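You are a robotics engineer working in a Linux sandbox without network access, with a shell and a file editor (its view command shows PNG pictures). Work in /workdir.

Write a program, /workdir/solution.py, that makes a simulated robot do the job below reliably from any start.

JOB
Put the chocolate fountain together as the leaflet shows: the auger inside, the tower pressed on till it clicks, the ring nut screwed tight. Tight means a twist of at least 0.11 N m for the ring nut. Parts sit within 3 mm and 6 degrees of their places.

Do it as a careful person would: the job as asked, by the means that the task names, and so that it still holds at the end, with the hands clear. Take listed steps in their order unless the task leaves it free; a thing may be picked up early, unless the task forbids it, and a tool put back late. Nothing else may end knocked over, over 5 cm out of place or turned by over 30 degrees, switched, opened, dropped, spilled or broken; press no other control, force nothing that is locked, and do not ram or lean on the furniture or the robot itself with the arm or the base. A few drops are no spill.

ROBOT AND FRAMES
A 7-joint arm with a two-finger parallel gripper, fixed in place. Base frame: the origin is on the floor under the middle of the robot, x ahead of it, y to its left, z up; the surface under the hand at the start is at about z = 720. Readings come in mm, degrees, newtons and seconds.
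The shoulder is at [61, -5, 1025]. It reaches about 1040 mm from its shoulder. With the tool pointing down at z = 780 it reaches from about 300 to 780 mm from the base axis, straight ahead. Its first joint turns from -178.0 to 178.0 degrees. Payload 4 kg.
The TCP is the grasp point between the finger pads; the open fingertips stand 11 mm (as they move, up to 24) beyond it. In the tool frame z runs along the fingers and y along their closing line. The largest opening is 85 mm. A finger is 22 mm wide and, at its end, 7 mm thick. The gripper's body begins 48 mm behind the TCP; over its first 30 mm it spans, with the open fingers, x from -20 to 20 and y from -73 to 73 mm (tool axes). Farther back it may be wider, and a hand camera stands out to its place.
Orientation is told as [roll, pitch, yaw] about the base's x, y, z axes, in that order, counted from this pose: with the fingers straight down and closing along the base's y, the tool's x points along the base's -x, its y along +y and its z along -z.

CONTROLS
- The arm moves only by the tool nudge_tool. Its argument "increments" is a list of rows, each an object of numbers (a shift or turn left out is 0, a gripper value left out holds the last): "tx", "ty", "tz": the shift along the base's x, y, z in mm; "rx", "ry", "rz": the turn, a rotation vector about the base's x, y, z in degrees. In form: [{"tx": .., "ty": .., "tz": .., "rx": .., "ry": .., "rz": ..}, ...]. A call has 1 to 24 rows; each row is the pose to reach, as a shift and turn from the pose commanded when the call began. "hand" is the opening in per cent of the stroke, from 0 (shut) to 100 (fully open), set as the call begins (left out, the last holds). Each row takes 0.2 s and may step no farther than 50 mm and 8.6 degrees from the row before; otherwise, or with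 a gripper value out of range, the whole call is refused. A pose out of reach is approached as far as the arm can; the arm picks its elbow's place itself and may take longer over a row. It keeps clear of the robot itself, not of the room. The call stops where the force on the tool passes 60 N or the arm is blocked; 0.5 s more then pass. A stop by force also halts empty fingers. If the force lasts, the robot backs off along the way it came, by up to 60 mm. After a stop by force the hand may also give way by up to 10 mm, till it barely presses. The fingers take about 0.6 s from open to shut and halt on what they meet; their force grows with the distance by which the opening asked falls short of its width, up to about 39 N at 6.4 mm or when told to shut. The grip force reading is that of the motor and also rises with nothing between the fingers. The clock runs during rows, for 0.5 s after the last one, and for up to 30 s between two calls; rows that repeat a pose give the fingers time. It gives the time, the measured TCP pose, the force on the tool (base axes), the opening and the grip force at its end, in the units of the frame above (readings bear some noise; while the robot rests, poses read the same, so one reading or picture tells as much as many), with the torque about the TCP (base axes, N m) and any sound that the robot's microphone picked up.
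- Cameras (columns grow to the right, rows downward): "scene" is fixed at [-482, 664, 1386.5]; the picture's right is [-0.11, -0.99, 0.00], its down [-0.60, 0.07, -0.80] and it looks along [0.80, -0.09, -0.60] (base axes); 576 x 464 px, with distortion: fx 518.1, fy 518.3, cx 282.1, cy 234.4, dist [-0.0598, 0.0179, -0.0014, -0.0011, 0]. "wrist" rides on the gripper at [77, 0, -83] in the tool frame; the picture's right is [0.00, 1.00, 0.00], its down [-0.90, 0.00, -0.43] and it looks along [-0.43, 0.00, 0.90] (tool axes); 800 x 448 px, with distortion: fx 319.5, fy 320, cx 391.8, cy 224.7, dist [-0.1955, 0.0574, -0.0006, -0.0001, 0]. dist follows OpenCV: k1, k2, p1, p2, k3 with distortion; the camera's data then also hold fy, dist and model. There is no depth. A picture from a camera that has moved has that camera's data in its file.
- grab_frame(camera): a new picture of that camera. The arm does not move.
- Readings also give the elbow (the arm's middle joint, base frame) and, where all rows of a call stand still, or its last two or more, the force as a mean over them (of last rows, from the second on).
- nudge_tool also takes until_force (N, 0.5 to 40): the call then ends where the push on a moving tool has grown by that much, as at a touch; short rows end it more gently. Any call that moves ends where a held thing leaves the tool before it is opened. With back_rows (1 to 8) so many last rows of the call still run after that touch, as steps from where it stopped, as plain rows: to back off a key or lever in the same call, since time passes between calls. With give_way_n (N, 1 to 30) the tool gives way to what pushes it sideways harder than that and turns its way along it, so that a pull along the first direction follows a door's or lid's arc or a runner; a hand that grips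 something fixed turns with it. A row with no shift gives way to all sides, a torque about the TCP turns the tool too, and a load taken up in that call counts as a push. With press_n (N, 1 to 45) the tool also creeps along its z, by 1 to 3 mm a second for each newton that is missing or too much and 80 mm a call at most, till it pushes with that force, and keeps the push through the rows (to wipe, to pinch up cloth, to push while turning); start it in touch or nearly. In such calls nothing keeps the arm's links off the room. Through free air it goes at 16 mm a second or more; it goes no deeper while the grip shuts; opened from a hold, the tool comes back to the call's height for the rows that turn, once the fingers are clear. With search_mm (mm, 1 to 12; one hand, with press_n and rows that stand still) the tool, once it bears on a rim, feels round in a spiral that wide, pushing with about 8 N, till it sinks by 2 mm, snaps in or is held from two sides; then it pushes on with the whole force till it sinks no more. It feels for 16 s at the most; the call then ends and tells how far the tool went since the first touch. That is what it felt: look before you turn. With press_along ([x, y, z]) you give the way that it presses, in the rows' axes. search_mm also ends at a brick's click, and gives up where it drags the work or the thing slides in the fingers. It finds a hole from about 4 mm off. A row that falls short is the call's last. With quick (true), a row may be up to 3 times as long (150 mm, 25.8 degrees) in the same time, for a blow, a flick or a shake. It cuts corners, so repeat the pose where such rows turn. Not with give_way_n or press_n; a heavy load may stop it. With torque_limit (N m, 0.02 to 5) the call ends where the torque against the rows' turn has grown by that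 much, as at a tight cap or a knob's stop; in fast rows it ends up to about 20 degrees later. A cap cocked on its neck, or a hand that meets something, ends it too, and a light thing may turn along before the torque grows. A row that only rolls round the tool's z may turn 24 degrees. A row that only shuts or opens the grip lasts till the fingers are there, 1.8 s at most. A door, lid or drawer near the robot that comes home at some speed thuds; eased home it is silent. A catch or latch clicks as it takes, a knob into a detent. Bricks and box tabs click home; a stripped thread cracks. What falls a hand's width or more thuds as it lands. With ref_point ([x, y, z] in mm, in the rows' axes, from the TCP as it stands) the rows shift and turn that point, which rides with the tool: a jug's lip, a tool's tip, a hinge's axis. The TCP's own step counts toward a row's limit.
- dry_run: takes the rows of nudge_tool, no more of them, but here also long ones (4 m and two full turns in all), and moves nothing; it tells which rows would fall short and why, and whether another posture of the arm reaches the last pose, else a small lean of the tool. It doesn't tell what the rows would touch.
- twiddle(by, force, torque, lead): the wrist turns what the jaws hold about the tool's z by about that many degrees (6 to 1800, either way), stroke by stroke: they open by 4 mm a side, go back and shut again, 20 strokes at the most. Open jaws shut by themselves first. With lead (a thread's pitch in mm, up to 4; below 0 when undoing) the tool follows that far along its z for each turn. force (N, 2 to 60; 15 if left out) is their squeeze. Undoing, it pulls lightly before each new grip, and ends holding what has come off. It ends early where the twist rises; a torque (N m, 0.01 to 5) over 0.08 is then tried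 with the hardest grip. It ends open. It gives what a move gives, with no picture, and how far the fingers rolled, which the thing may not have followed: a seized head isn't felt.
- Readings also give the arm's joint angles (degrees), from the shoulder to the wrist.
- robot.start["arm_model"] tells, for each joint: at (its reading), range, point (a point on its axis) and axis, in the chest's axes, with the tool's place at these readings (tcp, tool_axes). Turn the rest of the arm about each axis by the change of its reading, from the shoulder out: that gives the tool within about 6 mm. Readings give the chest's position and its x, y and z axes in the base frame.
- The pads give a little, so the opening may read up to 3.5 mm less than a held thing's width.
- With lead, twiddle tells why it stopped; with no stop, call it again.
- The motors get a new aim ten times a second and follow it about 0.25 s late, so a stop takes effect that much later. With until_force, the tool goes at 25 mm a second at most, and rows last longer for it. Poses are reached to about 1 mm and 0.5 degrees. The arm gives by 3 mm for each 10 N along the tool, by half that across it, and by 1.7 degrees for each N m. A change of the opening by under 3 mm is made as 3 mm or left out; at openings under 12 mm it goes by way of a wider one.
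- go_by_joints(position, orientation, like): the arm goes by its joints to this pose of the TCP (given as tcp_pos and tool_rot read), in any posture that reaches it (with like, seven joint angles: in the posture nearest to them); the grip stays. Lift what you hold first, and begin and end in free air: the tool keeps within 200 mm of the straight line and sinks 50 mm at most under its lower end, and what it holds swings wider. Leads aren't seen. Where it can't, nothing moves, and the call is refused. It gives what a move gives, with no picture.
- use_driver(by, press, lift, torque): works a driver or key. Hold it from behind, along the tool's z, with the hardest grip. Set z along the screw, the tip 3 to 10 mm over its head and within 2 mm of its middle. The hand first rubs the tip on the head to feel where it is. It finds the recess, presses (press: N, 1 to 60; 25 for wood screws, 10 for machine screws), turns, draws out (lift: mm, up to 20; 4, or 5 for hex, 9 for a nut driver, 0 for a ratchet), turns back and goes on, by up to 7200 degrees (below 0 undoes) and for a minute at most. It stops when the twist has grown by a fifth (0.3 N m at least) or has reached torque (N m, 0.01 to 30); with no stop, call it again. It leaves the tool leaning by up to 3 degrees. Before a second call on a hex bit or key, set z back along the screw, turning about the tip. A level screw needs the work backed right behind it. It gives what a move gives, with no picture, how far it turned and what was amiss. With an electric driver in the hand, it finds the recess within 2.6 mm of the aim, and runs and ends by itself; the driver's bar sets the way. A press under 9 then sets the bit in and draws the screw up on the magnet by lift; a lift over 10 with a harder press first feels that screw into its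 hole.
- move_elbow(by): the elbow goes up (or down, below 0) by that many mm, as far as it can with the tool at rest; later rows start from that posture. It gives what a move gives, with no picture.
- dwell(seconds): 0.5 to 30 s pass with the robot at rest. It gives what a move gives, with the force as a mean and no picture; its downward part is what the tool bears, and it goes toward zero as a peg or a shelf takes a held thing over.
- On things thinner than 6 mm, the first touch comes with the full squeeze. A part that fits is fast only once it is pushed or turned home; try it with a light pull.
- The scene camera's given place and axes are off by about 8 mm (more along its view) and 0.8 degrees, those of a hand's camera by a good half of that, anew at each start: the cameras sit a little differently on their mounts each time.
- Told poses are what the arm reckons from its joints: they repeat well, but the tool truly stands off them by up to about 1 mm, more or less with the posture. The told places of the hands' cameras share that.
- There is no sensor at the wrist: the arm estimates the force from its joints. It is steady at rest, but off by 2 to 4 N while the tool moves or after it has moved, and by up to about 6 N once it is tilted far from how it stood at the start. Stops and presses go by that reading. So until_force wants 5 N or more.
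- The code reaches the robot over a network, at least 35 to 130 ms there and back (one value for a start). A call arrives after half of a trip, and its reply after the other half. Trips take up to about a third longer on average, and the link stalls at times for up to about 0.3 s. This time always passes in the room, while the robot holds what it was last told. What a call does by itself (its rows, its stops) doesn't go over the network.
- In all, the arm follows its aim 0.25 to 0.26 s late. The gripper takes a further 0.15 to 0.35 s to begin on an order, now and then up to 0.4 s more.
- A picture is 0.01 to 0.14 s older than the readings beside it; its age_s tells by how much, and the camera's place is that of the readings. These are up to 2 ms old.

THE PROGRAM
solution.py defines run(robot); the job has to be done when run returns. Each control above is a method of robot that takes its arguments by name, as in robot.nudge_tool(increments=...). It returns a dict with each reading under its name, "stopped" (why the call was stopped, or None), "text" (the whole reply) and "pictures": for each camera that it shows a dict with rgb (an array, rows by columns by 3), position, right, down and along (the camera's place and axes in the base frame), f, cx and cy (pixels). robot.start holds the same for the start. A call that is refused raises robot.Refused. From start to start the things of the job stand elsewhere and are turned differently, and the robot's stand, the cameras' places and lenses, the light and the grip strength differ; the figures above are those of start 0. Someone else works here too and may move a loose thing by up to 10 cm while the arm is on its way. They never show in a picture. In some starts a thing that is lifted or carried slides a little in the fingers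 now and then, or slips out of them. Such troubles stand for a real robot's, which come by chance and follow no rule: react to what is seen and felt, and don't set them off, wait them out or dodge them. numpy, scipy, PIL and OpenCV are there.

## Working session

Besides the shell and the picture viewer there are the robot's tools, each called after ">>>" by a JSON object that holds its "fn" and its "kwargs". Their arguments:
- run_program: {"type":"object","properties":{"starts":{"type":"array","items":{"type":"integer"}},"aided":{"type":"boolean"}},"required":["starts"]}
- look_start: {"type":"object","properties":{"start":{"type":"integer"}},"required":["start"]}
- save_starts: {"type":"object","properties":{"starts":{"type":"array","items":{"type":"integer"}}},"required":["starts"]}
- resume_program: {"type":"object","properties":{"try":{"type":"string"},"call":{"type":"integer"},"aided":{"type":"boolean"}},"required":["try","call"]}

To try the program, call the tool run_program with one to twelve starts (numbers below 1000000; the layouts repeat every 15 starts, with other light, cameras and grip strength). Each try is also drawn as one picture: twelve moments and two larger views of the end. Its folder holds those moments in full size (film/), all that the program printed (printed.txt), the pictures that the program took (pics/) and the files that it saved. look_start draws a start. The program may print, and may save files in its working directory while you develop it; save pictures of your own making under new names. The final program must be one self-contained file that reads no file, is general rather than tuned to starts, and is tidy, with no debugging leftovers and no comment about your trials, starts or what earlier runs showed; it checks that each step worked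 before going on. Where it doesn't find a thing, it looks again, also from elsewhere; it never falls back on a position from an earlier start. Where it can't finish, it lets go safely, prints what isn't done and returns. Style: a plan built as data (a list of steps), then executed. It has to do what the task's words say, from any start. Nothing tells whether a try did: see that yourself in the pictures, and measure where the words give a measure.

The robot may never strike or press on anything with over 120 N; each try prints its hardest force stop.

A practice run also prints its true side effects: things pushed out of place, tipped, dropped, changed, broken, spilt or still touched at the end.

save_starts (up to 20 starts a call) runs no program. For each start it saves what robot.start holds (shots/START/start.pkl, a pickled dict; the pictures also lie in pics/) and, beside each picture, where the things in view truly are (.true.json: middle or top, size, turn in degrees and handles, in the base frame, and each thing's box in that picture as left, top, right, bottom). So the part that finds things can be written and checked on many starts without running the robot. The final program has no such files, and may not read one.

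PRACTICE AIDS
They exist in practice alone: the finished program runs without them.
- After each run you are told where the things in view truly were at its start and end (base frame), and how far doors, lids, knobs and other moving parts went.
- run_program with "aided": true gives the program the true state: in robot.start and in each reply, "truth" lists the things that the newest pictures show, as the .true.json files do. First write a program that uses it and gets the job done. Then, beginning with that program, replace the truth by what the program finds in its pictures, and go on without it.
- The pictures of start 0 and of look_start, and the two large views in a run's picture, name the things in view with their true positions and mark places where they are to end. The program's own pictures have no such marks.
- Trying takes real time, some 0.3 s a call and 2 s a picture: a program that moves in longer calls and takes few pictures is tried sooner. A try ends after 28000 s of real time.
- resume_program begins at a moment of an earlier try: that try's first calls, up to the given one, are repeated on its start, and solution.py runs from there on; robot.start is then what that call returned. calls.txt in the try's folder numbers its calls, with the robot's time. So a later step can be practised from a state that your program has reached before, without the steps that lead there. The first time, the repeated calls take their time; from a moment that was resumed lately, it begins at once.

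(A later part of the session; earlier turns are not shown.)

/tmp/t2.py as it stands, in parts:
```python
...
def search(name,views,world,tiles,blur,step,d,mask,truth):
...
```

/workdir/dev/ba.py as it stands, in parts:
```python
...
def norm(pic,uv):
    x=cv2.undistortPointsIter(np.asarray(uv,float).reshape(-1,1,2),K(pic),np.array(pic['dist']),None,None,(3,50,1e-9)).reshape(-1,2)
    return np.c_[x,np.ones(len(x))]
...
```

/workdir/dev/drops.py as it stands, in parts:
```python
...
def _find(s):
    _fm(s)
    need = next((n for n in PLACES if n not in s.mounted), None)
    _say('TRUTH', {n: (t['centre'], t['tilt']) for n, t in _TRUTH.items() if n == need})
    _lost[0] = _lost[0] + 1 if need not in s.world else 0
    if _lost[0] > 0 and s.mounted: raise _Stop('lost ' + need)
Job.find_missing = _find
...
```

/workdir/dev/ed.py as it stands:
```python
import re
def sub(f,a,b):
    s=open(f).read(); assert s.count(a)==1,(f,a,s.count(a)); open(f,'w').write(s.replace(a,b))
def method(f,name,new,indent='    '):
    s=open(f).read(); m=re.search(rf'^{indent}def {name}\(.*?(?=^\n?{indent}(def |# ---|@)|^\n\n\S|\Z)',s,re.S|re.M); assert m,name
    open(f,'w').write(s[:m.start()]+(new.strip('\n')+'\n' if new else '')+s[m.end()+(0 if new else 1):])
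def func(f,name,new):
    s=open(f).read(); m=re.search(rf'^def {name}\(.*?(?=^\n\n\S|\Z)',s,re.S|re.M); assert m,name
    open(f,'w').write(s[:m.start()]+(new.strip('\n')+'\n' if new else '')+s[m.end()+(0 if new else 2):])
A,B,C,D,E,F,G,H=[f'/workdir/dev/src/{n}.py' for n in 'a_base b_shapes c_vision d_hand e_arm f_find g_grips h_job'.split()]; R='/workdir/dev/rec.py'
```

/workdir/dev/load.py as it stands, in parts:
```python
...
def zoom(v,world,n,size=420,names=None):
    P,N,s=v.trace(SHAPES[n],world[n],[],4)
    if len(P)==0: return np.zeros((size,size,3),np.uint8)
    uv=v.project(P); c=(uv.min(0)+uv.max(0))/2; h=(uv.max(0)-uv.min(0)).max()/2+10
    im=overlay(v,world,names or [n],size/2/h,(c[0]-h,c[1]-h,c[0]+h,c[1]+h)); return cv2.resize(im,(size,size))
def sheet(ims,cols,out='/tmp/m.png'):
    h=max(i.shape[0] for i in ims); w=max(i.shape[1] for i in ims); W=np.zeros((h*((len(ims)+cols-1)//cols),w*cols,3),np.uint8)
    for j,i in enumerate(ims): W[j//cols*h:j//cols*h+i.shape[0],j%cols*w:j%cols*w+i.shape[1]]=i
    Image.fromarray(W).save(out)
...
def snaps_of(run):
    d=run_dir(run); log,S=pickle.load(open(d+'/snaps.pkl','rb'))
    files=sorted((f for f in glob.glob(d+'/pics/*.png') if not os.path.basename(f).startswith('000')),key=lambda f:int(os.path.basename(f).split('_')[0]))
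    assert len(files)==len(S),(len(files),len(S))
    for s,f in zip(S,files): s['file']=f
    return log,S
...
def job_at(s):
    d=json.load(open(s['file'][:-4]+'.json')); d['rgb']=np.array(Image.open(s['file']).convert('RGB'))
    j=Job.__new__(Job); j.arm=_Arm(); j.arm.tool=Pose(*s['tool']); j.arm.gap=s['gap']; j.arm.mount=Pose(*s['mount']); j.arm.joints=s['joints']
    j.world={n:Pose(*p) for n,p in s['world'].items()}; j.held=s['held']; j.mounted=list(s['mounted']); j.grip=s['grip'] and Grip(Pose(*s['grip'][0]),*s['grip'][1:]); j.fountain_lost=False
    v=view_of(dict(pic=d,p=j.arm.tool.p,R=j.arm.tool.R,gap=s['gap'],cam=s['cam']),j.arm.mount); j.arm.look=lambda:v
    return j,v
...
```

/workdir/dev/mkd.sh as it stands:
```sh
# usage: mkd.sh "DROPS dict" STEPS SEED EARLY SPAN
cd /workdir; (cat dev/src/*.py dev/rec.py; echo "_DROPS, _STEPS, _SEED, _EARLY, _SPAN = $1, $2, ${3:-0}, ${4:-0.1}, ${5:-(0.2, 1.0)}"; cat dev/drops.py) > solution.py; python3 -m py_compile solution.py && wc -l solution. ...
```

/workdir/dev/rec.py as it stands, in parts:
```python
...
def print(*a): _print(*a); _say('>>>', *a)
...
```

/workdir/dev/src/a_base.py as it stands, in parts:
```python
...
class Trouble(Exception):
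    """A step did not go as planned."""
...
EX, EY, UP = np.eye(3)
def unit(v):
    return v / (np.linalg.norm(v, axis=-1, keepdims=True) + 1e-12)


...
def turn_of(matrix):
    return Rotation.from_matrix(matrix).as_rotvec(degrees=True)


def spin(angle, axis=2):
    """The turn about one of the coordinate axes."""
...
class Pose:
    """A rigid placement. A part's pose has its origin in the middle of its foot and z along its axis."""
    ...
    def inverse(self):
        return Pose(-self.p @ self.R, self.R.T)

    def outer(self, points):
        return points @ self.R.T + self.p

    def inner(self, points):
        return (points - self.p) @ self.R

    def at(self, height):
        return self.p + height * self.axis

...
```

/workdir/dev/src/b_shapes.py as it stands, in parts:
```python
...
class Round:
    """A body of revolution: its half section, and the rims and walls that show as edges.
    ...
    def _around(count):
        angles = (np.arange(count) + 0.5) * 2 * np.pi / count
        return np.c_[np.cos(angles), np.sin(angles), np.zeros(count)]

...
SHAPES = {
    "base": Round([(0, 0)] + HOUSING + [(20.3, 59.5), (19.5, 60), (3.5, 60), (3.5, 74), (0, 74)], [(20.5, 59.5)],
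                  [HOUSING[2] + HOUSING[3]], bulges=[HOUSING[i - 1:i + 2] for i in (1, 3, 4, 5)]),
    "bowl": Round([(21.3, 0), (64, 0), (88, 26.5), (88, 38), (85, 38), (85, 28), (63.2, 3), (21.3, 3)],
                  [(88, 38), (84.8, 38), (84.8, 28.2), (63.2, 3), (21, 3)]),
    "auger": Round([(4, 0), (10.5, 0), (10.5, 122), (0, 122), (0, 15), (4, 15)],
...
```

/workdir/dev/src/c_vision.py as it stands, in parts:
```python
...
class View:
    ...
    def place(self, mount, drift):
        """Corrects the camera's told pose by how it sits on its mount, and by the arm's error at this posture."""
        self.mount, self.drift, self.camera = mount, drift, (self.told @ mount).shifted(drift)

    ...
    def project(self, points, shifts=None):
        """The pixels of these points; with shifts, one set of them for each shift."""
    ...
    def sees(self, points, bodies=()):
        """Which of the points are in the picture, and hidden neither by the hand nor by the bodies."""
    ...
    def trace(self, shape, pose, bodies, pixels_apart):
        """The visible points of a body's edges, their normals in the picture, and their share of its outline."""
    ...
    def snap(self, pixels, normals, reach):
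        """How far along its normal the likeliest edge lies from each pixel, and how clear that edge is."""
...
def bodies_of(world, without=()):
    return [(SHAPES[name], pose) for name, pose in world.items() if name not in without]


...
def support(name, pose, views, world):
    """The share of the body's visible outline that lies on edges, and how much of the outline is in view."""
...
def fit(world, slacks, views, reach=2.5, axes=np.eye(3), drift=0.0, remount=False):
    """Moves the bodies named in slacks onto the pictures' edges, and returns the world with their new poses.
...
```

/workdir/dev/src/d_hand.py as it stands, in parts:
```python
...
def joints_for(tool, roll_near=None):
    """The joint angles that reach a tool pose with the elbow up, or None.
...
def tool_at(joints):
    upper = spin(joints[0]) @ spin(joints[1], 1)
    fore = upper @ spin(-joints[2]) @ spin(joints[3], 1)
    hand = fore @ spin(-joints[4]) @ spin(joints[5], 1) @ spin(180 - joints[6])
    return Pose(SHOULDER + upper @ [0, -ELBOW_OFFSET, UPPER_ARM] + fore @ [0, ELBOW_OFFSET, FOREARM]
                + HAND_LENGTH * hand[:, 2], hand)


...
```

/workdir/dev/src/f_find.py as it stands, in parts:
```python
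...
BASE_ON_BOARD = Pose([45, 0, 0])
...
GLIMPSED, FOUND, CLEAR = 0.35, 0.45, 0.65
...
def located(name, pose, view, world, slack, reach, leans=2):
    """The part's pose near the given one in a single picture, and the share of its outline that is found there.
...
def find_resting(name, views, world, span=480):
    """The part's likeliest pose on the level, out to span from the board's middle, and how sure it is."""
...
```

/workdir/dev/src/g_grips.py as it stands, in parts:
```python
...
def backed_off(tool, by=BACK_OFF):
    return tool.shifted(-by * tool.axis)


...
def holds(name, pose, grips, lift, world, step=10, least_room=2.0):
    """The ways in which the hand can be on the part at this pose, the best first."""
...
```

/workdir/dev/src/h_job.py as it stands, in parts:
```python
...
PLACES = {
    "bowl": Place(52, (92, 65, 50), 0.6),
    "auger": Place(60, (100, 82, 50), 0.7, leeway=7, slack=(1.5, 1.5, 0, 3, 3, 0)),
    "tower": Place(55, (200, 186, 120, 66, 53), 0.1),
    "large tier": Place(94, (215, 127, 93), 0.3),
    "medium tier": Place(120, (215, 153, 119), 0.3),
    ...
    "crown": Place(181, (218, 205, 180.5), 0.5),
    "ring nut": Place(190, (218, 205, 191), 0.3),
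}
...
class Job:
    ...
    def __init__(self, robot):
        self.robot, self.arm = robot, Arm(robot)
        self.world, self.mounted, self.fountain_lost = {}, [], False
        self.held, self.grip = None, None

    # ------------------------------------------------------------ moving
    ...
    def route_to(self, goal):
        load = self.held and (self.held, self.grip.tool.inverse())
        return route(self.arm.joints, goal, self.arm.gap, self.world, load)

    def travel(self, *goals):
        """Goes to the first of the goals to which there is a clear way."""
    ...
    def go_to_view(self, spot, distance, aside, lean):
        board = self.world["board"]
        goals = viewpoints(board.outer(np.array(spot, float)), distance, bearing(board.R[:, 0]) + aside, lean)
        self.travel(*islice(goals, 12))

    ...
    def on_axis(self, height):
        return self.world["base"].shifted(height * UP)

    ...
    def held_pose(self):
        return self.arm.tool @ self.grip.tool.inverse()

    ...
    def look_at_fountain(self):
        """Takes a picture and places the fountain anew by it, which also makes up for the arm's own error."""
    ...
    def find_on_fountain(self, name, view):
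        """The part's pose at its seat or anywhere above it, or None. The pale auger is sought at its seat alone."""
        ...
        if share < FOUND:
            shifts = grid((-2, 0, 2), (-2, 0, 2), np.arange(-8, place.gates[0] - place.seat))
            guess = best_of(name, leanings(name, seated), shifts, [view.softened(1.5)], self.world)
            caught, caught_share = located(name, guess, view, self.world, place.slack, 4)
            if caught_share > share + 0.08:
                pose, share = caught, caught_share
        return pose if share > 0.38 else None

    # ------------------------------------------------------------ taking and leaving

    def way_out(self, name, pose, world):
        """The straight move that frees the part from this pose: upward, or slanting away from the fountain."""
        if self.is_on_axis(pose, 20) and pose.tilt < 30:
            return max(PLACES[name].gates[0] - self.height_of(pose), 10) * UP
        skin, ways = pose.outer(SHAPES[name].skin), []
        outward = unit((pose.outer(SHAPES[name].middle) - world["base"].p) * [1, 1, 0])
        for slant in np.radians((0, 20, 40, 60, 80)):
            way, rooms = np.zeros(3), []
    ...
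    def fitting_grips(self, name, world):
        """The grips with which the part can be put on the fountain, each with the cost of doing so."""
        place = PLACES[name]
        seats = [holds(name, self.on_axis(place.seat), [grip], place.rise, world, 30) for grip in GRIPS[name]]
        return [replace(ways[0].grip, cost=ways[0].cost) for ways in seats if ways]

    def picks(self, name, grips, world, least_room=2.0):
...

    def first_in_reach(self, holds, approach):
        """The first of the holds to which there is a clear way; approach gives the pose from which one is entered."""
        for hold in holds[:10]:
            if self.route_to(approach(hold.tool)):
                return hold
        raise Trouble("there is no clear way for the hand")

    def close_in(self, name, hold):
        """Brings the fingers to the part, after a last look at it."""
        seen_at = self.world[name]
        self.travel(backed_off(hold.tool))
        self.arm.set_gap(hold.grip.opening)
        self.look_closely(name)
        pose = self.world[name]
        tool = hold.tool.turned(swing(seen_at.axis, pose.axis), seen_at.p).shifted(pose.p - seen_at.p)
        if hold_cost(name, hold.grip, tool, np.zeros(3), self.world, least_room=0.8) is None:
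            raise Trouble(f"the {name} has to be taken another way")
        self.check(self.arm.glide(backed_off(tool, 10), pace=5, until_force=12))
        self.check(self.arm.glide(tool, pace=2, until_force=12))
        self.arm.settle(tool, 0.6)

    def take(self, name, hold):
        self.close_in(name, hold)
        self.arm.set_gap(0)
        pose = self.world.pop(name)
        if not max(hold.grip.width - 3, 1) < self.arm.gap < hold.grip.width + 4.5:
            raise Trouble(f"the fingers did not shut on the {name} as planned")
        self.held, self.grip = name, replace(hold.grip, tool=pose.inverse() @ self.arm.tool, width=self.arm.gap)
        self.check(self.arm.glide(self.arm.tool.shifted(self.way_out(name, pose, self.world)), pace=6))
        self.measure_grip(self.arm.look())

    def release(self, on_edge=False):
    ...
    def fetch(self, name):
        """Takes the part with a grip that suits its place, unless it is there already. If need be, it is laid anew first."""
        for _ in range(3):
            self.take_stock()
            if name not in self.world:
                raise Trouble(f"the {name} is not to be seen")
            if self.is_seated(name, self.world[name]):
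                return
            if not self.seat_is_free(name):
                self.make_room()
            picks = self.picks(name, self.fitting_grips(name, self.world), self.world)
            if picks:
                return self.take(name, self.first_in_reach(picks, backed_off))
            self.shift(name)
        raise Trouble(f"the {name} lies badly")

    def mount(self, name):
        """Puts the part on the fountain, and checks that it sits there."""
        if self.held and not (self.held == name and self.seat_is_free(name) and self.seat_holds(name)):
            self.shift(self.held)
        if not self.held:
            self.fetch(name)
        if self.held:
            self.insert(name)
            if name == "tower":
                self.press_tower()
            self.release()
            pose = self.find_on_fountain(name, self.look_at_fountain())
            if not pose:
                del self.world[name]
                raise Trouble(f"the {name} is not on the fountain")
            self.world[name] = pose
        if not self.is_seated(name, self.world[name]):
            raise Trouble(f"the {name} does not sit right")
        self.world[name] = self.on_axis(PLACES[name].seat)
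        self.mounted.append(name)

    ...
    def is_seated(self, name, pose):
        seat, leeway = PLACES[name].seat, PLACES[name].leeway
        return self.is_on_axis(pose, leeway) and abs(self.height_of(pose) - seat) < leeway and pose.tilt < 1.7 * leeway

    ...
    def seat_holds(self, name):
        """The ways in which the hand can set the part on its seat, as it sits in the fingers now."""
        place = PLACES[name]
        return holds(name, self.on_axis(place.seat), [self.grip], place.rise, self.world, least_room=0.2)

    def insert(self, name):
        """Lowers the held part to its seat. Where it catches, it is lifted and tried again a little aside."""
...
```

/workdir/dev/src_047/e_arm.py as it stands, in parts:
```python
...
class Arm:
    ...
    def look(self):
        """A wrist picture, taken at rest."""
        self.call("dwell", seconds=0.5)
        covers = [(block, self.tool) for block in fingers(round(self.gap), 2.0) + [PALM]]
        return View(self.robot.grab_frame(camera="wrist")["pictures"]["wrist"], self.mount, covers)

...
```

```bash
cd /workdir; export OMP_NUM_THREADS=1 OPENBLAS_NUM_THREADS=1; grep -n "close look" runs/049_start56/log.txt | sed -n 5,16p; grep -n "close look" runs/049_start55/log.txt | sed -n 5,16p; cat > /tmp/t.py <<'EOF'
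exec(open('/workdir/dev/load.py').read())
ims=[]
for run,n,ks in (('049_start56','medium tier',(59,67,75)),('049_start55','large tier',(36,44,62))):
    log,S=snaps_of(run)
    for k in ks:
        j,v=job_at(S[k]); t=S[k]['truth'].get(n); print(k,t and (t['centre'],t['tilt']))
        w=dict(j.world); c=np.array(t['centre']); w[n]=Pose(c+[0,0,13.5],spin(180,0)); w[n]=fit(w,{n:(3,3,0,0,0,0)},[v])[n]
        print(w[n].outer(SHAPES[n].middle), support(n,w[n],[v],w))
        ims.append(zoom(v,w,n,400))
sheet(ims,3)
EOF
python3 /tmp/t.py
```

```text
57:[230 p37 389s]   close look 0.83 [ 0.8 -1.8  0. ] 0.2deg ERR [-0.5 -1.5  0.9] tilt 1/1
69:[297 p43 503s]   close look 0.79 [-0.  -0.4 -0. ] 0.4deg ERR [-1.4 -0.2  1.3] tilt 0/0
78:[328 p49 571s]   close look 0.56 [2.5 1.  0.1] 5.2deg ERR [0.1 0.3 0.5] tilt 180/180
82:[341 p51 606s]   close look 0.57 [-0.6 -1.7 -0. ] 1.2deg ERR [-0.6 -1.7  0.5] tilt 179/180
90:[378 p59 691s]   close look 0.54 [-0.7 -0.3  0. ] 5.9deg ERR [-4.2  0.3  1. ] tilt 179/180
98:[415 p67 765s]   close look 0.58 [-1.4 -0.2 -0. ] 1.2deg ERR [-4.   0.8 -0.8] tilt 179/180
107:[457 p75 850s]   close look 0.60 [ 2.8 -3.5  0.1] 5.4deg ERR [-0.3 -4.6 -2.2] tilt 179/180
115:[492 p83 924s]   close look 0.59 [1.2 0.6 0.1] 6.2deg ERR [-0.8  0.   0.4] tilt 180/180
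123:[528 p91 997s]   close look 0.59 [ 1.3 -0.4  0.1] 5.1deg ERR [-1.8 -1.6 -0.5] tilt 180/180
132:[571 p99 1080s]   close look 0.55 [-2.   1.7  0.1] 5.5deg ERR [-4.6  0.4 -0.9] tilt 179/180
140:[606 p107 1153s]   close look 0.66 [ 0.7 -1.4  0. ] 1.2deg ERR [-0.8 -1.4 -1. ] tilt 180/180
148:[644 p115 1230s]   close look 0.59 [-2.1 -0.5  0. ] 1.7deg ERR [-4.5  0.6 -1.1] tilt 179/180
50:[199 p36 336s]   close look 0.62 [-2.6  5.1  0. ] 4.2deg ERR [-1.6  7.2 -2.3] tilt 180/180
58:[237 p44 404s]   close look 0.61 [-1.8  7.1  0. ] 4.3deg ERR [-0.9  8.6 -3.6] tilt 177/177
66:[273 p52 470s]   close look 0.60 [-0.9  4.2  0. ] 5.2deg ERR [-0.5  5.9 -3.1] tilt 178/179
75:[321 p62 559s]   close look 0.64 [-2.2  4.9 -0. ] 2.9deg ERR [-3.6  5.1 -1.7] tilt 174/176
80:[333 p64 587s]   close look 0.61 [0.7 1.3 0. ] 0.2deg ERR [-2.9  6.4 -1.7] tilt 174/176
85:[345 p66 615s]   close look 0.61 [0.1 0.1 0. ] 0.2deg ERR [-2.8  6.5 -1.7] tilt 174/176
90:[357 p68 643s]   close look 0.61 [-0.7  0.2 -0. ] 0.4deg ERR [-3.4  6.8 -1.7] tilt 174/175
95:[369 p70 672s]   close look 0.60 [ 0.1  0.3 -0. ] 0.1deg ERR [-3.3  7.1 -1.7] tilt 174/175
59 ([190.0, 542.0, 739.0], 180)
[187.17 541.61 739.  ] (np.float64(0.6055767810209732), np.float64(0.7777777777777778))
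67 ([433.0, 376.0, 739.0], 180)
[430.92 375.97 739.  ] (np.float64(0.5808187280102979), np.float64(0.793918918918919))
75 ([206.0, 476.0, 739.0], 180)
[203.4  475.13 739.  ] (np.float64(0.6105486172867527), np.float64(0.7827586206896552))
36 ([619.0, 87.0, 739.0], 180)
[619.97  87.2  739.  ] (np.float64(0.6141773895789457), np.float64(0.8259109311740891))
44 ([641.0, 64.0, 741.0], 177)
[641.32  65.68 741.  ] (np.float64(0.40658303542123575), np.float64(0.9433198380566802))
62 ([490.0, 108.0, 741.0], 176)
[490.51 108.43 741.  ] (np.float64(0.32432305408549283), np.float64(0.9333333333333333))
```

View /tmp/m.png

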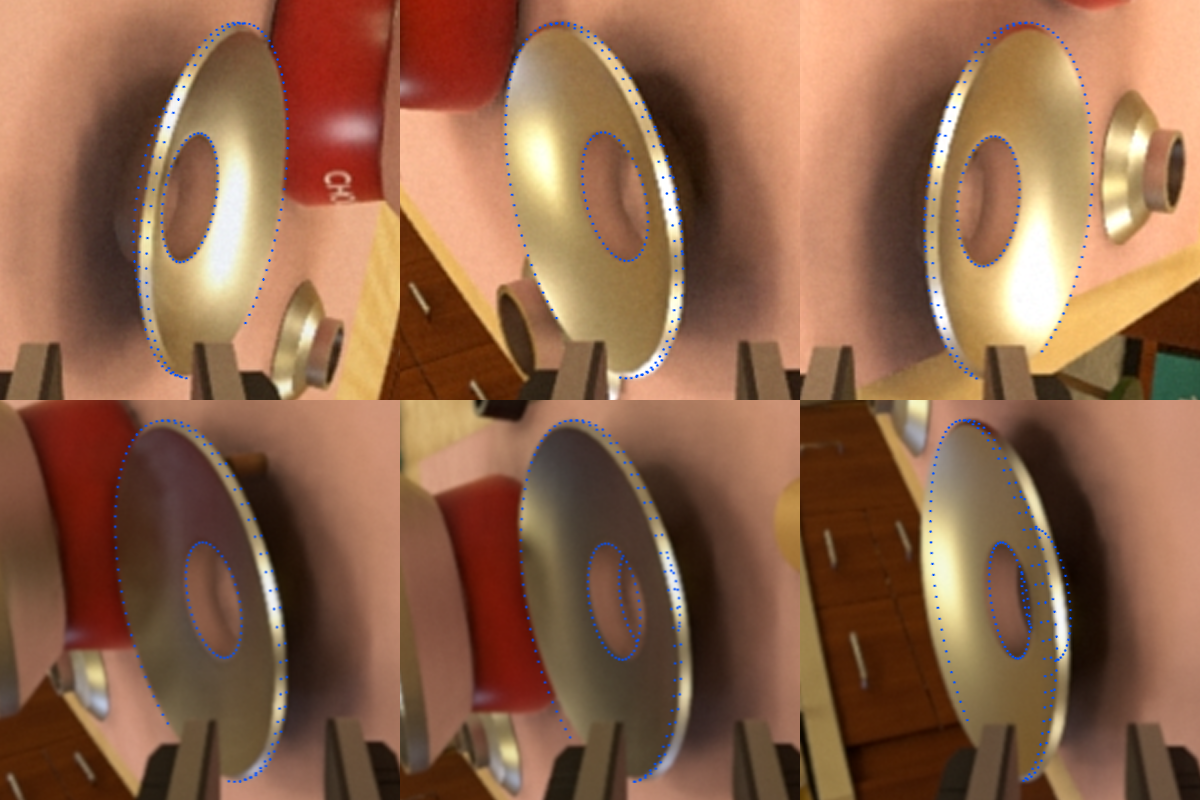

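```bash
cd /workdir; export OMP_NUM_THREADS=1 OPENBLAS_NUM_THREADS=1; cat > /tmp/t.py <<'EOF'
exec(open('/workdir/dev/load.py').read())
for run,n,R,bore in (('049_start56','medium tier',53,19.75),('049_start55','large tier',66,21.75)):
    log,S=snaps_of(run); data=[]
    for k,s in enumerate(S):
        t=s['truth'].get(n)
        if t and t['tilt']==180 and s['held']!=n and abs(t['centre'][2]-739)<1:
            j,v=job_at(s); w=dict(j.world); w[n]=Pose(np.array(t['centre'])+[0,0,14],spin(180,0))
            if np.linalg.norm(v.camera.p-w[n].p)<400 and v.trace(SHAPES[n],w[n],bodies_of(w,[n]),4)[2]>0.6:
                w[n]=fit(w,{n:(1,1,0,0,0,0)},[v])[n]; data.append((v,w))
    data=data[:24]; print(n,len(data))
    ang=Round._around(120)
    def score(r,z,side):
        tot=[]
        for v,w in data:
            p=w[n]; e=p.inner(v.camera.p); m=(ang@e>0)==(side>0)
            P=p.outer(r*ang[m]+z*UP); T=np.cross(UP,ang[m])@p.R.T; seen=v.sees(P,bodies_of(w,[n]))
            if seen.sum()<5: continue
            P,T=P[seen],T[seen]; al=unit(v.project(P+0.1*T)-v.project(P)); N=np.c_[al[:,1],-al[:,0]]
            o,c=v.snap(v.project(P),N,1.0); tot.append(np.mean(c*np.exp(-0.5*(o/0.5)**2)))
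        return np.mean(tot)
    for side in (1,-1):
        print('near' if side>0 else 'far', 'cols r-R', np.arange(-4,1.1,0.5))
        for z in np.arange(-2,4.1,1): print(z,np.array([score(R+a,z,side) for a in np.arange(-4,1.1,0.5)]))
    print('bore', np.arange(-1,3.1,0.5))
    for z in np.arange(10,17.1,1): print(z,np.array([(score(bore+a,z,1)+score(bore+a,z,-1))/2 for a in np.arange(-1,3.1,0.5)]))
EOF
python3 /tmp/t.py
```

```text
medium tier 24
near cols r-R [-4.  -3.5 -3.  -2.5 -2.  -1.5 -1.  -0.5  0.   0.5  1. ]
-2.0 [0.07 0.08 0.15 0.28 0.37 0.3  0.2  0.24 0.33 0.35 0.3 ]
-1.0 [0.05 0.07 0.16 0.3  0.44 0.46 0.36 0.28 0.27 0.24 0.18]
0.0 [0.04 0.12 0.34 0.56 0.5  0.28 0.15 0.18 0.26 0.24 0.17]
1.0 [0.26 0.27 0.28 0.29 0.27 0.21 0.16 0.22 0.3  0.29 0.23]
2.0 [0.14 0.16 0.19 0.22 0.24 0.2  0.2  0.35 0.54 0.44 0.21]
3.0 [0.12 0.14 0.15 0.19 0.27 0.4  0.5  0.46 0.32 0.18 0.1 ]
4.0 [0.14 0.19 0.28 0.36 0.38 0.34 0.31 0.3  0.24 0.16 0.1 ]
far cols r-R [-4.  -3.5 -3.  -2.5 -2.  -1.5 -1.  -0.5  0.   0.5  1. ]
-2.0 [0.15 0.18 0.27 0.37 0.35 0.22 0.13 0.1  0.08 0.05 0.04]
-1.0 [0.25 0.27 0.33 0.44 0.5  0.41 0.26 0.16 0.1  0.06 0.03]
0.0 [0.09 0.15 0.25 0.4  0.56 0.6  0.49 0.37 0.29 0.22 0.14]
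1.0 [0.02 0.03 0.05 0.12 0.25 0.4  0.47 0.46 0.42 0.36 0.28]
2.0 [0.01 0.01 0.02 0.06 0.14 0.24 0.3  0.3  0.29 0.26 0.22]
3.0 [0.03 0.02 0.02 0.03 0.09 0.18 0.25 0.26 0.27 0.26 0.21]
4.0 [0.03 0.02 0.02 0.03 0.06 0.13 0.21 0.24 0.24 0.25 0.25]
bore [-1.  -0.5  0.   0.5  1.   1.5  2.   2.5  3. ]
10.0 [0.22 0.31 0.31 0.23 0.13 0.07 0.07 0.07 0.07]
11.0 [0.24 0.38 0.41 0.27 0.14 0.1  0.11 0.13 0.12]
12.0 [0.29 0.48 0.57 0.44 0.25 0.14 0.09 0.07 0.08]
13.0 [0.27 0.58 0.75 0.54 0.26 0.16 0.15 0.12 0.08]
14.0 [0.25 0.37 0.45 0.43 0.32 0.23 0.18 0.15 0.13]
15.0 [0.22 0.29 0.32 0.31 0.25 0.17 0.12 0.12 0.13]
16.0 [0.19 0.23 0.24 0.24 0.22 0.19 0.13 0.09 0.09]
17.0 [0.17 0.19 0.21 0.21 0.21 0.19 0.15 0.11 0.08]
large tier 2
near cols r-R [-4.  -3.5 -3.  -2.5 -2.  -1.5 -1.  -0.5  0.   0.5  1. ]
-2.0 [0.05 0.08 0.15 0.31 0.44 0.41 0.33 0.3  0.28 0.21 0.14]
-1.0 [0.02 0.04 0.17 0.49 0.72 0.55 0.27 0.14 0.13 0.14 0.11]
0.0 [0.1  0.26 0.45 0.54 0.46 0.28 0.17 0.16 0.17 0.18 0.12]
1.0 [0.16 0.18 0.23 0.34 0.38 0.27 0.18 0.2  0.25 0.22 0.15]
2.0 [0.08 0.12 0.2  0.32 0.32 0.23 0.2  0.33 0.46 0.34 0.19]
3.0 [0.06 0.11 0.21 0.31 0.31 0.32 0.48 0.52 0.33 0.12 0.03]
4.0 [0.06 0.13 0.3  0.5  0.51 0.34 0.25 0.26 0.23 0.13 0.05]
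far cols r-R [-4.  -3.5 -3.  -2.5 -2.  -1.5 -1.  -0.5  0.   0.5  1. ]
-2.0 [0.24 0.21 0.23 0.3  0.32 0.29 0.24 0.16 0.07 0.03 0.01]
-1.0 [0.22 0.28 0.38 0.49 0.57 0.51 0.4  0.3  0.21 0.1  0.04]
0.0 [0.07 0.1  0.16 0.26 0.42 0.54 0.58 0.52 0.46 0.38 0.28]
1.0 [0.   0.   0.02 0.06 0.16 0.26 0.34 0.38 0.41 0.44 0.38]
2.0 [0.01 0.   0.   0.02 0.07 0.16 0.24 0.25 0.21 0.2  0.24]
3.0 [0.02 0.01 0.01 0.01 0.04 0.1  0.19 0.25 0.24 0.17 0.14]
4.0 [0.01 0.01 0.01 0.01 0.02 0.06 0.13 0.21 0.25 0.23 0.17]
bore [-1.  -0.5  0.   0.5  1.   1.5  2.   2.5  3. ]
10.0 [0.27 0.28 0.28 0.24 0.15 0.07 0.05 0.05 0.06]
11.0 [0.32 0.37 0.35 0.28 0.18 0.1  0.05 0.06 0.08]
12.0 [0.46 0.61 0.57 0.38 0.21 0.15 0.16 0.13 0.07]
13.0 [0.31 0.58 0.68 0.53 0.31 0.21 0.16 0.12 0.07]
14.0 [0.33 0.42 0.44 0.36 0.22 0.11 0.08 0.1  0.13]
15.0 [0.23 0.29 0.3  0.3  0.24 0.13 0.07 0.06 0.06]
16.0 [0.21 0.23 0.23 0.25 0.23 0.15 0.07 0.03 0.03]
17.0 [0.2  0.19 0.18 0.19 0.2  0.17 0.1  0.04 0.01]
```

```bash
cd /workdir; export OMP_NUM_THREADS=1 OPENBLAS_NUM_THREADS=1; cat > /tmp/e.py <<'EOF'
exec(open('/workdir/dev/ed.py').read())
func(B,'tier_shape','''
def tier_shape(radius, bore):
    collar, bend = bore + 3.75, 0.75 * radius
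    section = [(bore, 13), (bend - 1, 8), (radius - 2, 0), (radius, 2), (bend, 11), (collar, 17), (collar, 27),
               (bore, 27)]
    rims = [(bore, 27), (collar, 27), (bend, 11), (radius, 2), (bore + 0.2, 13)]
    return Round(section, rims, soles=[(radius - 2, 0)])
''')
EOF
python3 /tmp/e.py; cat > /tmp/t.py <<'EOF'
exec(open('/workdir/dev/load.py').read())
for run,n,ks in (('049_start56','medium tier',(48,58,66,74,82,90,98)),('049_start55','large tier',(35,43,51,61))):
    log,S=snaps_of(run)
    for k in ks:
        JV=[job_at(S[i]) for i in (k-2,k-1,k)]; j=JV[-1][0]; views=[v for _,v in JV]; t=S[k+1]['truth'][n]
        w={a:b for a,b in j.world.items() if a!=n}
        p,s=find_resting(n,views,w); j2,v2=job_at(S[k+1])
        out=f"{k} {p.outer(SHAPES[n].middle)-t['centre']} {p.tilt:.1f}/{t['tilt']} {s:.2f}"
        for sl in ((3,3,0,2,2,3),(3,3,1.5,2,2,3)):
            q,s=located(n,p,v2,w,sl,9); out+=f" | {q.outer(SHAPES[n].middle)-t['centre']} {q.tilt:.1f} {s:.2f}"
        print(out)
EOF
python3 /tmp/t.py
```

```text
48 [-1.14  0.31  2.49] 179.6/180 0.67 | [-0.28 -3.51  2.49] 179.6 0.59 | [-0.08 -0.6   1.12] 179.9 0.69
58 [-2.02  0.79  1.85] 179.5/180 0.70 | [-6.45  0.94  1.85] 179.5 0.60 | [-2.08 -0.78 -0.1 ] 179.8 0.79
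66 [-2.09  0.88  1.11] 179.4/180 0.67 | [-1.07 -0.07  1.11] 179.3 0.74 | [-0.16 -0.47  1.64] 179.5 0.77
74 [-1.71  0.5   0.74] 178.2/180 0.69 | [-3.08 -0.36  0.74] 179.8 0.73 | [-2.59 -0.77  0.41] 179.9 0.74
82 [-1.33  0.89  1.02] 179.6/180 0.68 | [-0.17 -0.22  1.02] 179.6 0.74 | [-0.14 -0.23  1.04] 179.6 0.74
90 [-1.94 -0.01  1.33] 179.0/180 0.71 | [-4.06  0.19  1.33] 179.6 0.67 | [-2.31 -0.91  0.39] 179.8 0.71
98 [-1.86  0.28  0.78] 179.8/180 0.69 | [-1.52 -0.3   0.78] 179.2 0.69 | [-0.62 -0.73  1.38] 179.7 0.71
35 [0.45 0.09 1.87] 179.7/180 0.65 | [ 1.68 -1.92  1.87] 179.6 0.62 | [1.12 0.33 0.4 ] 179.3 0.72
43 [ 0.61 -0.47  0.45] 177.6/177 0.65 | [ 0.49 -1.03  0.45] 177.2 0.66 | [ 0.39  0.62 -0.67] 176.8 0.74
51 [ 0.24 -0.79  0.8 ] 178.9/179 0.64 | [ 0.45 -1.72  0.8 ] 178.4 0.62 | [ 0.17  0.4  -0.42] 178.2 0.74
61 [ 0.36 -0.11  1.19] 175.0/176 0.66 | [ 1.13 -0.92  1.19] 175.5 0.66 | [-0.09  1.22  0.24] 174.5 0.73
```

```bash
cd /workdir; export OMP_NUM_THREADS=1 OPENBLAS_NUM_THREADS=1; cat > /tmp/e.py <<'EOF'
exec(open('/workdir/dev/ed.py').read())
method(H,'look_closely','''
    def look_closely(self, name):
        """Corrects a part's pose from a picture taken just before the hand goes for it."""
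        view = self.arm.look()
        from_aside = unit(self.world[name].p - view.camera.p)[2] > -0.6
        pose, share = located(name, self.world[name], view, self.world, (3, 3, 1.5 * from_aside, 2, 2, 3), 9)
        if share < FOUND:
            del self.world[name]
            raise Trouble(f"the {name} is no longer where it was")
        self.world[name] = pose
''')
EOF
python3 /tmp/e.py; cat > dev/t_carry.py <<'EOF'
exec(open('/workdir/dev/load.py').read())
import re as _re
def sim(j,name):
    path=[j.arm.joints]
    def swing(p):
        path.append(p); j.arm.joints=p; j.arm.tool=tool_at(p)
    j.arm.swing=swing; j.check=lambda s: None
    def stop(*a): raise StopIteration
    j.line_up=stop
    try: j.insert(name)
    except StopIteration: pass
    except Trouble as e: return str(e)
    P=np.array([(tool_at(a+(b-a)*s)@j.grip.tool.inverse()).p-j.world['base'].p for a,b in zip(path,path[1:]) for s in np.linspace(0,1,20)])
    d=np.linalg.norm(np.diff(P,axis=0),axis=1); hi=(P[1:,2]>100)&(np.hypot(P[1:,0],P[1:,1])>40)
    return f'legs {len(path)-1} len {d.sum():.0f} high {d[hi].sum():.0f} max {P[:,2].max():.0f} turn {np.abs(np.diff(path,axis=0)).max(1).sum():.0f}'
for run in sys.argv[2:]:
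  for d in sorted(glob.glob(f'/workdir/runs/{run}*')):
    try: log,S=snaps_of(os.path.basename(d))
    except Exception as e: continue
    seen=set()
    for k,s in enumerate(S):
        n=s['held']
        if n and n not in seen and _re.search(sys.argv[1],n) and n==next(x for x in PLACES if x not in s['mounted']):
            seen.add(n); j,v=job_at(s); t=time.time(); print(os.path.basename(d),k,n,sim(j,n),'%.0fs'%(time.time()-t),flush=True)
EOF
python3 dev/t_carry.py 'large|medium|tower' 047 049 | sort -k3,3 -s
```

```text
047_start45 30 large tier legs 5 len 927 high 550 max 235 turn 323 3s
047_start54 31 large tier legs 5 len 496 high 262 max 230 turn 96 2s
047_start57 42 large tier legs 4 len 501 high 268 max 230 turn 118 1s
047_start60 30 large tier legs 6 len 1020 high 616 max 230 turn 377 3s
047_start61 34 large tier legs 3 len 524 high 278 max 236 turn 94 2s
047_start62 30 large tier legs 5 len 732 high 400 max 235 turn 355 3s
049_start55 31 large tier legs 3 len 544 high 278 max 236 turn 88 2s
049_start56 32 large tier legs 5 len 872 high 443 max 235 turn 330 4s
049_start60 30 large tier legs 6 len 1018 high 598 max 230 turn 376 4s
049_start63 37 large tier legs 4 len 1663 high 1287 max 416 turn 283 2s
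049_start64 30 large tier legs 3 len 561 high 277 max 235 turn 84 2s
047_start45 42 medium tier legs 3 len 441 high 266 max 235 turn 66 1s
047_start54 37 medium tier legs 3 len 455 high 266 max 235 turn 225 2s
047_start57 48 medium tier legs 3 len 442 high 267 max 235 turn 65 1s
047_start60 40 medium tier legs 3 len 440 high 266 max 235 turn 66 1s
047_start61 40 medium tier legs 3 len 442 high 267 max 235 turn 122 1s
047_start62 39 medium tier legs 3 len 442 high 267 max 235 turn 162 1s
049_start56 44 medium tier legs 3 len 444 high 266 max 235 turn 175 1s
049_start60 42 medium tier legs 3 len 442 high 266 max 235 turn 66 1s
049_start63 68 medium tier legs 3 len 441 high 266 max 235 turn 76 1s
049_start64 48 medium tier legs 3 len 442 high 266 max 235 turn 109 1s
047_start45 22 tower legs 6 len 761 high 339 max 215 turn 183 3s
047_start54 22 tower legs 5 len 821 high 416 max 215 turn 237 2s
047_start57 29 tower legs 6 len 736 high 319 max 215 turn 201 2s
047_start60 22 tower legs 6 len 761 high 353 max 215 turn 183 3s
047_start61 26 tower legs 5 len 1079 high 681 max 252 turn 282 3s
047_start62 22 tower legs 6 len 823 high 388 max 215 turn 150 5s
049_start55 23 tower legs 5 len 1033 high 688 max 253 turn 272 3s
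049_start56 24 tower legs 5 len 648 high 209 max 240 turn 197 2s
049_start60 22 tower legs 6 len 765 high 339 max 215 turn 184 4s
049_start63 24 tower the tower has turned in the fingers 0s
049_start64 22 tower legs 5 len 684 high 258 max 200 turn 193 4s
```

```bash
cd /workdir; export OMP_NUM_THREADS=1 OPENBLAS_NUM_THREADS=1; cat > /tmp/t.py <<'EOF'
exec(open('/workdir/dev/load.py').read())
for run,k in (('047_start45',30),('047_start62',30),('049_start56',32),('049_start63',37),('047_start61',26),('049_start55',23),('049_start63',24)):
    log,S=snaps_of(run); j,v=job_at(S[k]); n=j.held
    print(run,n,j.arm.joints.round(), j.world['board'].inner(j.held_pose().p).round())
    H=j.seat_holds(n); last=None
    for h in H:
        q=joints_for(h.tool)
        if last is None or all(np.abs(q-l).max()>45 for l in last): print('   ',round(h.cost),q.round()); last=(last or [])+[q]
EOF
python3 /tmp/t.py
```

```text
047_start45 large tier [ 23.  67.  -5.  61. -35.  86. 138.] [ -54. -240.   35.]
    69 [  88.   72.    0.   36.   48.   88. -112.]
    69 [ 47.  67.   0.  47. -50.  81. 113.]
    70 [  86.   50.    0.   88.   77.   43. -122.]
    71 [ 51.  48.   0.  93. -85.  39. 125.]
047_start62 large tier [   0.   57.    4.   84.   28.   79. -153.] [-101. -287.   34.]
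    59 [-11.  58.   0.  69. -41.  86. 136.]
    59 [  38.   56.    0.   73.   43.   82. -136.]
    61 [-13.  40.   0. 115. -84.  47. 147.]
    61 [  39.   39.    0.  118.   91.   45. -150.]
049_start56 large tier [ 10.  64.  -4.  68. -28.  89. 149.] [ -89. -259.   35.]
    62 [  84.   61.    0.   61.   47.   82. -126.]
    62 [ 38.  61.   0.  62. -48.  81. 126.]
    66 [ 58.  38.   0. 124.  11. -32.  -4.]
    67 [  80.   42.    0.  110.   98.   40. -143.]
    68 [  41.   42.    0.  111. -100.   39.  144.]
049_start63 large tier [ 67.  47.   3. 124. -50. -42.   7.] [ -29. -297.   35.]
    62 [  92.   70.    0.   41.   50.   82. -110.]
    62 [ 51.  68.   0.  45. -51.  78. 111.]
    64 [  87.   50.    0.   89.   83.   38. -121.]
    64 [ 56.  49.   0.  91. -87.  35. 123.]
047_start61 tower [-1. 72.  0. 29. 11. 92.  4.] [  25. -303.   62.]
    36 [ 41.  59.   0. 126. -41. -84.  -3.]
    36 [  3.  59.   0. 128.  36. -85.   4.]
    37 [ -8.  73.   0.  62. -70.  96. 137.]
    37 [  52.   69.    0.   73.   75.   89. -143.]
049_start55 tower [ 6. 72.  0. 32. 10. 94.  0.] [  24. -217.   63.]
    11 [ 41.  60.   0. 125. -40. -79.  -3.]
    12 [  4.  60.   0. 126.  35. -81.   4.]
    13 [  50.   75.    0.   57.   66.   95. -136.]
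    13 [ -8.  73.   0.  62. -68.  92. 137.]
    24 [  50.   60.    0.  108.  107.   72. -169.]
049_start63 tower [ 63.  64.   2.  50.  19.  65. -57.] [  65. -189.   63.]
```

```bash
cd /workdir; export OMP_NUM_THREADS=1 OPENBLAS_NUM_THREADS=1; cat runs/04[4-9]_*/log.txt | grep "SEAT" | sed -E "s/.*SEAT ([a-z ]+) \('.*deg', '([0-9.]+)'\).*/\1 \2/" | awk '{k=$1; a[k]=a[k]" "$NF} END{for(k in a) print k":"a[k]}' | cut -c1-220; cat > /tmp/t.py <<'EOF'
exec(open('/workdir/dev/load.py').read())
out={}
for d in sorted(glob.glob('/workdir/runs/047*'))+sorted(glob.glob('/workdir/runs/049*')):
    log,S=snaps_of(os.path.basename(d))
    for k,s in enumerate(S):
        if s['held'] or not s['world'] or 'base' not in s['world']: continue
        if k and S[k-1]['held'] and np.hypot(*(s['tool'][0]-s['world']['base'][0])[:2])<110:
            j,v=job_at(s); cur=S[k-1]['held']; order=list(PLACES)
            if cur=='ring nut': continue
            nxt=order[order.index(cur)+1]; j.world[cur]=j.on_axis(PLACES[cur].seat); j.world.pop(nxt,None)
            p=j.find_on_fountain(nxt,v); out.setdefault(nxt,[]).append(p and (round(support(nxt,p,[v],j.world)[0],2),j.is_seated(nxt,p)))
for k in out: print(k,out[k])
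EOF
python3 /tmp/t.py
```

```text
crown: 0.87 0.69 0.60 0.71 0.78 0.67 0.81 0.76 0.85 0.79 0.82 0.83 0.87 0.90 0.76
small: 0.70 0.45 0.51 0.59 0.58 0.58 0.68 0.53 0.72 0.65 0.62 0.63 0.78 0.62 0.59 0.70 0.56
auger: 0.75 0.36 0.43 0.47 0.60 0.56 0.62 0.45 0.51 0.71 0.50 0.62 0.64 0.61 0.64 0.43 0.64 0.59 0.64 0.55 0.72 0.76 0.57
ring: 0.73 0.59 0.58 0.64 0.69 0.80 0.66 0.75 0.74 0.70 0.71 0.80 0.77 0.72
large: 0.85 0.65 0.67 0.80 0.72 0.75 0.70 0.78 0.73 0.80 0.77 0.70 0.77 0.74 0.85 0.72 0.76 0.73 0.74 0.77 0.85 0.77
medium: 0.65 0.53 0.50 0.62 0.62 0.57 0.60 0.73 0.59 0.75 0.64 0.57 0.60 0.61 0.75 0.61 0.61 0.71 0.63
tower: 0.74 0.60 0.52 0.74 0.66 0.68 0.66 0.75 0.64 0.77 0.73 0.65 0.71 0.73 0.78 0.68 0.73 0.69 0.64 0.69 0.72 0.78 0.72
bowl: 0.87 0.73 0.65 0.80 0.72 0.74 0.71 0.81 0.78 0.84 0.79 0.70 0.82 0.82 0.85 0.77 0.84 0.81 0.86 0.72 0.75 0.84 0.88 0.79
tower [None, None, None, None, None, None, None, None, None, None, None]
large tier [None, None, None, None, None, None, None, None, None, None, None]
medium tier [(np.float64(0.4), np.False_), None, None, None, None, None, None, (np.float64(0.4), np.False_), (np.float64(0.38), np.False_), None, (np.float64(0.42), np.False_), None, (np.float64(0.39), np.False_), None, None, None, None]
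small tier [None, None, None, None, None, None, None, None, None, None, None, None]
crown [None, None, None, None, None, (np.float64(0.39), np.False_), None, None, None, None]
ring nut [(np.float64(0.48), np.False_), (np.float64(0.47), np.False_), (np.float64(0.47), np.False_), (np.float64(0.47), np.False_), (np.float64(0.43), np.False_), (np.float64(0.49), True), (np.float64(0.46), np.False_), (np.float64(0.46), True), (np.float64(0.49), np.False_)]
```

```bash
cd /workdir; export OMP_NUM_THREADS=1 OPENBLAS_NUM_THREADS=1; cat > /tmp/e.py <<'EOF'
exec(open('/workdir/dev/ed.py').read())
method(H,'first_in_reach','''
    def first_in_reach(self, holds, approach):
        """The first of the holds to which there is a clear way; those that have failed before come last.

        Approach gives the pose from which a hold is entered.
        """
        def has_failed(hold):
            return any(np.linalg.norm(hold.tool.p - tool.p) < 20 and np.linalg.norm(turn_of(hold.tool.R @ tool.R.T)) < 25
                       for tool in self.failed_tools)

        for hold in sorted(holds, key=has_failed)[:10]:
            if self.route_to(approach(hold.tool)):
                return hold
        raise Trouble("there is no clear way for the hand")
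''')
sub(H,'''        self.held, self.grip = None, None
''','''        self.held, self.grip, self.failed_tools = None, None, []
''')
sub(H,'''        seen_at = self.world[name]
        self.travel(backed_off(hold.tool))
''','''        seen_at = self.world[name]
        self.failed_tools.append(hold.tool)
        self.travel(backed_off(hold.tool))
''')
sub(H,'''self.way_out(name, pose, self.world)), pace=6))
''','''self.way_out(name, pose, self.world)), pace=6))
        self.failed_tools.clear()
''')
sub(H,'''            if name not in self.world:
                raise Trouble(f"the {name} is not to be seen")
            if self.is_seated''','''            if name not in self.world:
                self.go_to_view(BASE_ON_BOARD.at(PLACES[name].seat + 20), 260, 0, 30)
                self.see_on_fountain(name)
            if self.is_seated''')
sub(H,'''            pose = self.find_on_fountain(name, self.look_at_fountain())
            if not pose:
                del self.world[name]
                raise Trouble(f"the {name} is not on the fountain")
            self.world[name] = pose
''','''            self.see_on_fountain(name)
''')
sub(H,'''    # ------------------------------------------------------------ taking and leaving
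''','''    def see_on_fountain(self, name):
        self.world.pop(name, None)
        pose = self.find_on_fountain(name, self.look_at_fountain())
        if not pose:
            raise Trouble(f"the {name} is not to be seen")
        self.world[name] = pose

    # ------------------------------------------------------------ taking and leaving
''')
sub(H,'''        place = PLACES[name]
        return holds(name, self.on_axis(place.seat), [self.grip], place.rise, self.world, least_room=0.2)
''','''        place = PLACES[name]
        ways = holds(name, self.on_axis(place.seat), [self.grip], place.rise, self.world, least_room=0.2)
        return sorted(ways, key=lambda way: way.cost + 0.02 * np.abs(joints_for(way.tool) - self.arm.joints).max())
''')
s=open('/workdir/dev/drops.py').read()
s=s.replace("    if _lost[0] > 0 and s.mounted: raise","    if _lost[0] > 1 and s.mounted: raise")
open('/workdir/dev/drops.py','w').write(s)
s=open('/workdir/dev/load.py').read().replace("j.fountain_lost=False","j.fountain_lost=False; j.failed_tools=[]"); open('/workdir/dev/load.py','w').write(s)
EOF
python3 /tmp/e.py; python3 dev/t_carry.py 'large|tower' 047 049_start56 049_start63| sort -k3,3 -s;  sh dev/mkd.sh "{'bowl':1,'auger':1,'tower':1}" 6 1 0.3 "(0.0,1.0)"
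```

```text
047_start45 30 large tier legs 3 len 456 high 272 max 235 turn 40 1s
047_start54 31 large tier legs 5 len 496 high 262 max 230 turn 96 2s
047_start57 42 large tier legs 4 len 501 high 268 max 230 turn 118 2s
047_start60 30 large tier legs 3 len 456 high 272 max 235 turn 40 1s
047_start61 34 large tier legs 3 len 524 high 278 max 236 turn 94 2s
047_start62 30 large tier legs 4 len 497 high 261 max 230 turn 96 2s
049_start56 32 large tier legs 3 len 491 high 273 max 235 turn 45 1s
049_start63 37 large tier legs 4 len 833 high 329 max 235 turn 191 3s
047_start45 22 tower legs 6 len 761 high 339 max 215 turn 183 4s
047_start54 22 tower legs 6 len 781 high 375 max 215 turn 148 4s
047_start57 29 tower legs 6 len 736 high 319 max 215 turn 201 2s
047_start60 22 tower legs 6 len 761 high 353 max 215 turn 183 4s
047_start61 26 tower legs 5 len 1079 high 681 max 252 turn 282 3s
047_start62 22 tower legs 6 len 823 high 388 max 215 turn 150 6s
049_start56 24 tower legs 5 len 807 high 343 max 200 turn 142 3s
049_start63 24 tower the tower has turned in the fingers 0s
1928 solution.py
```

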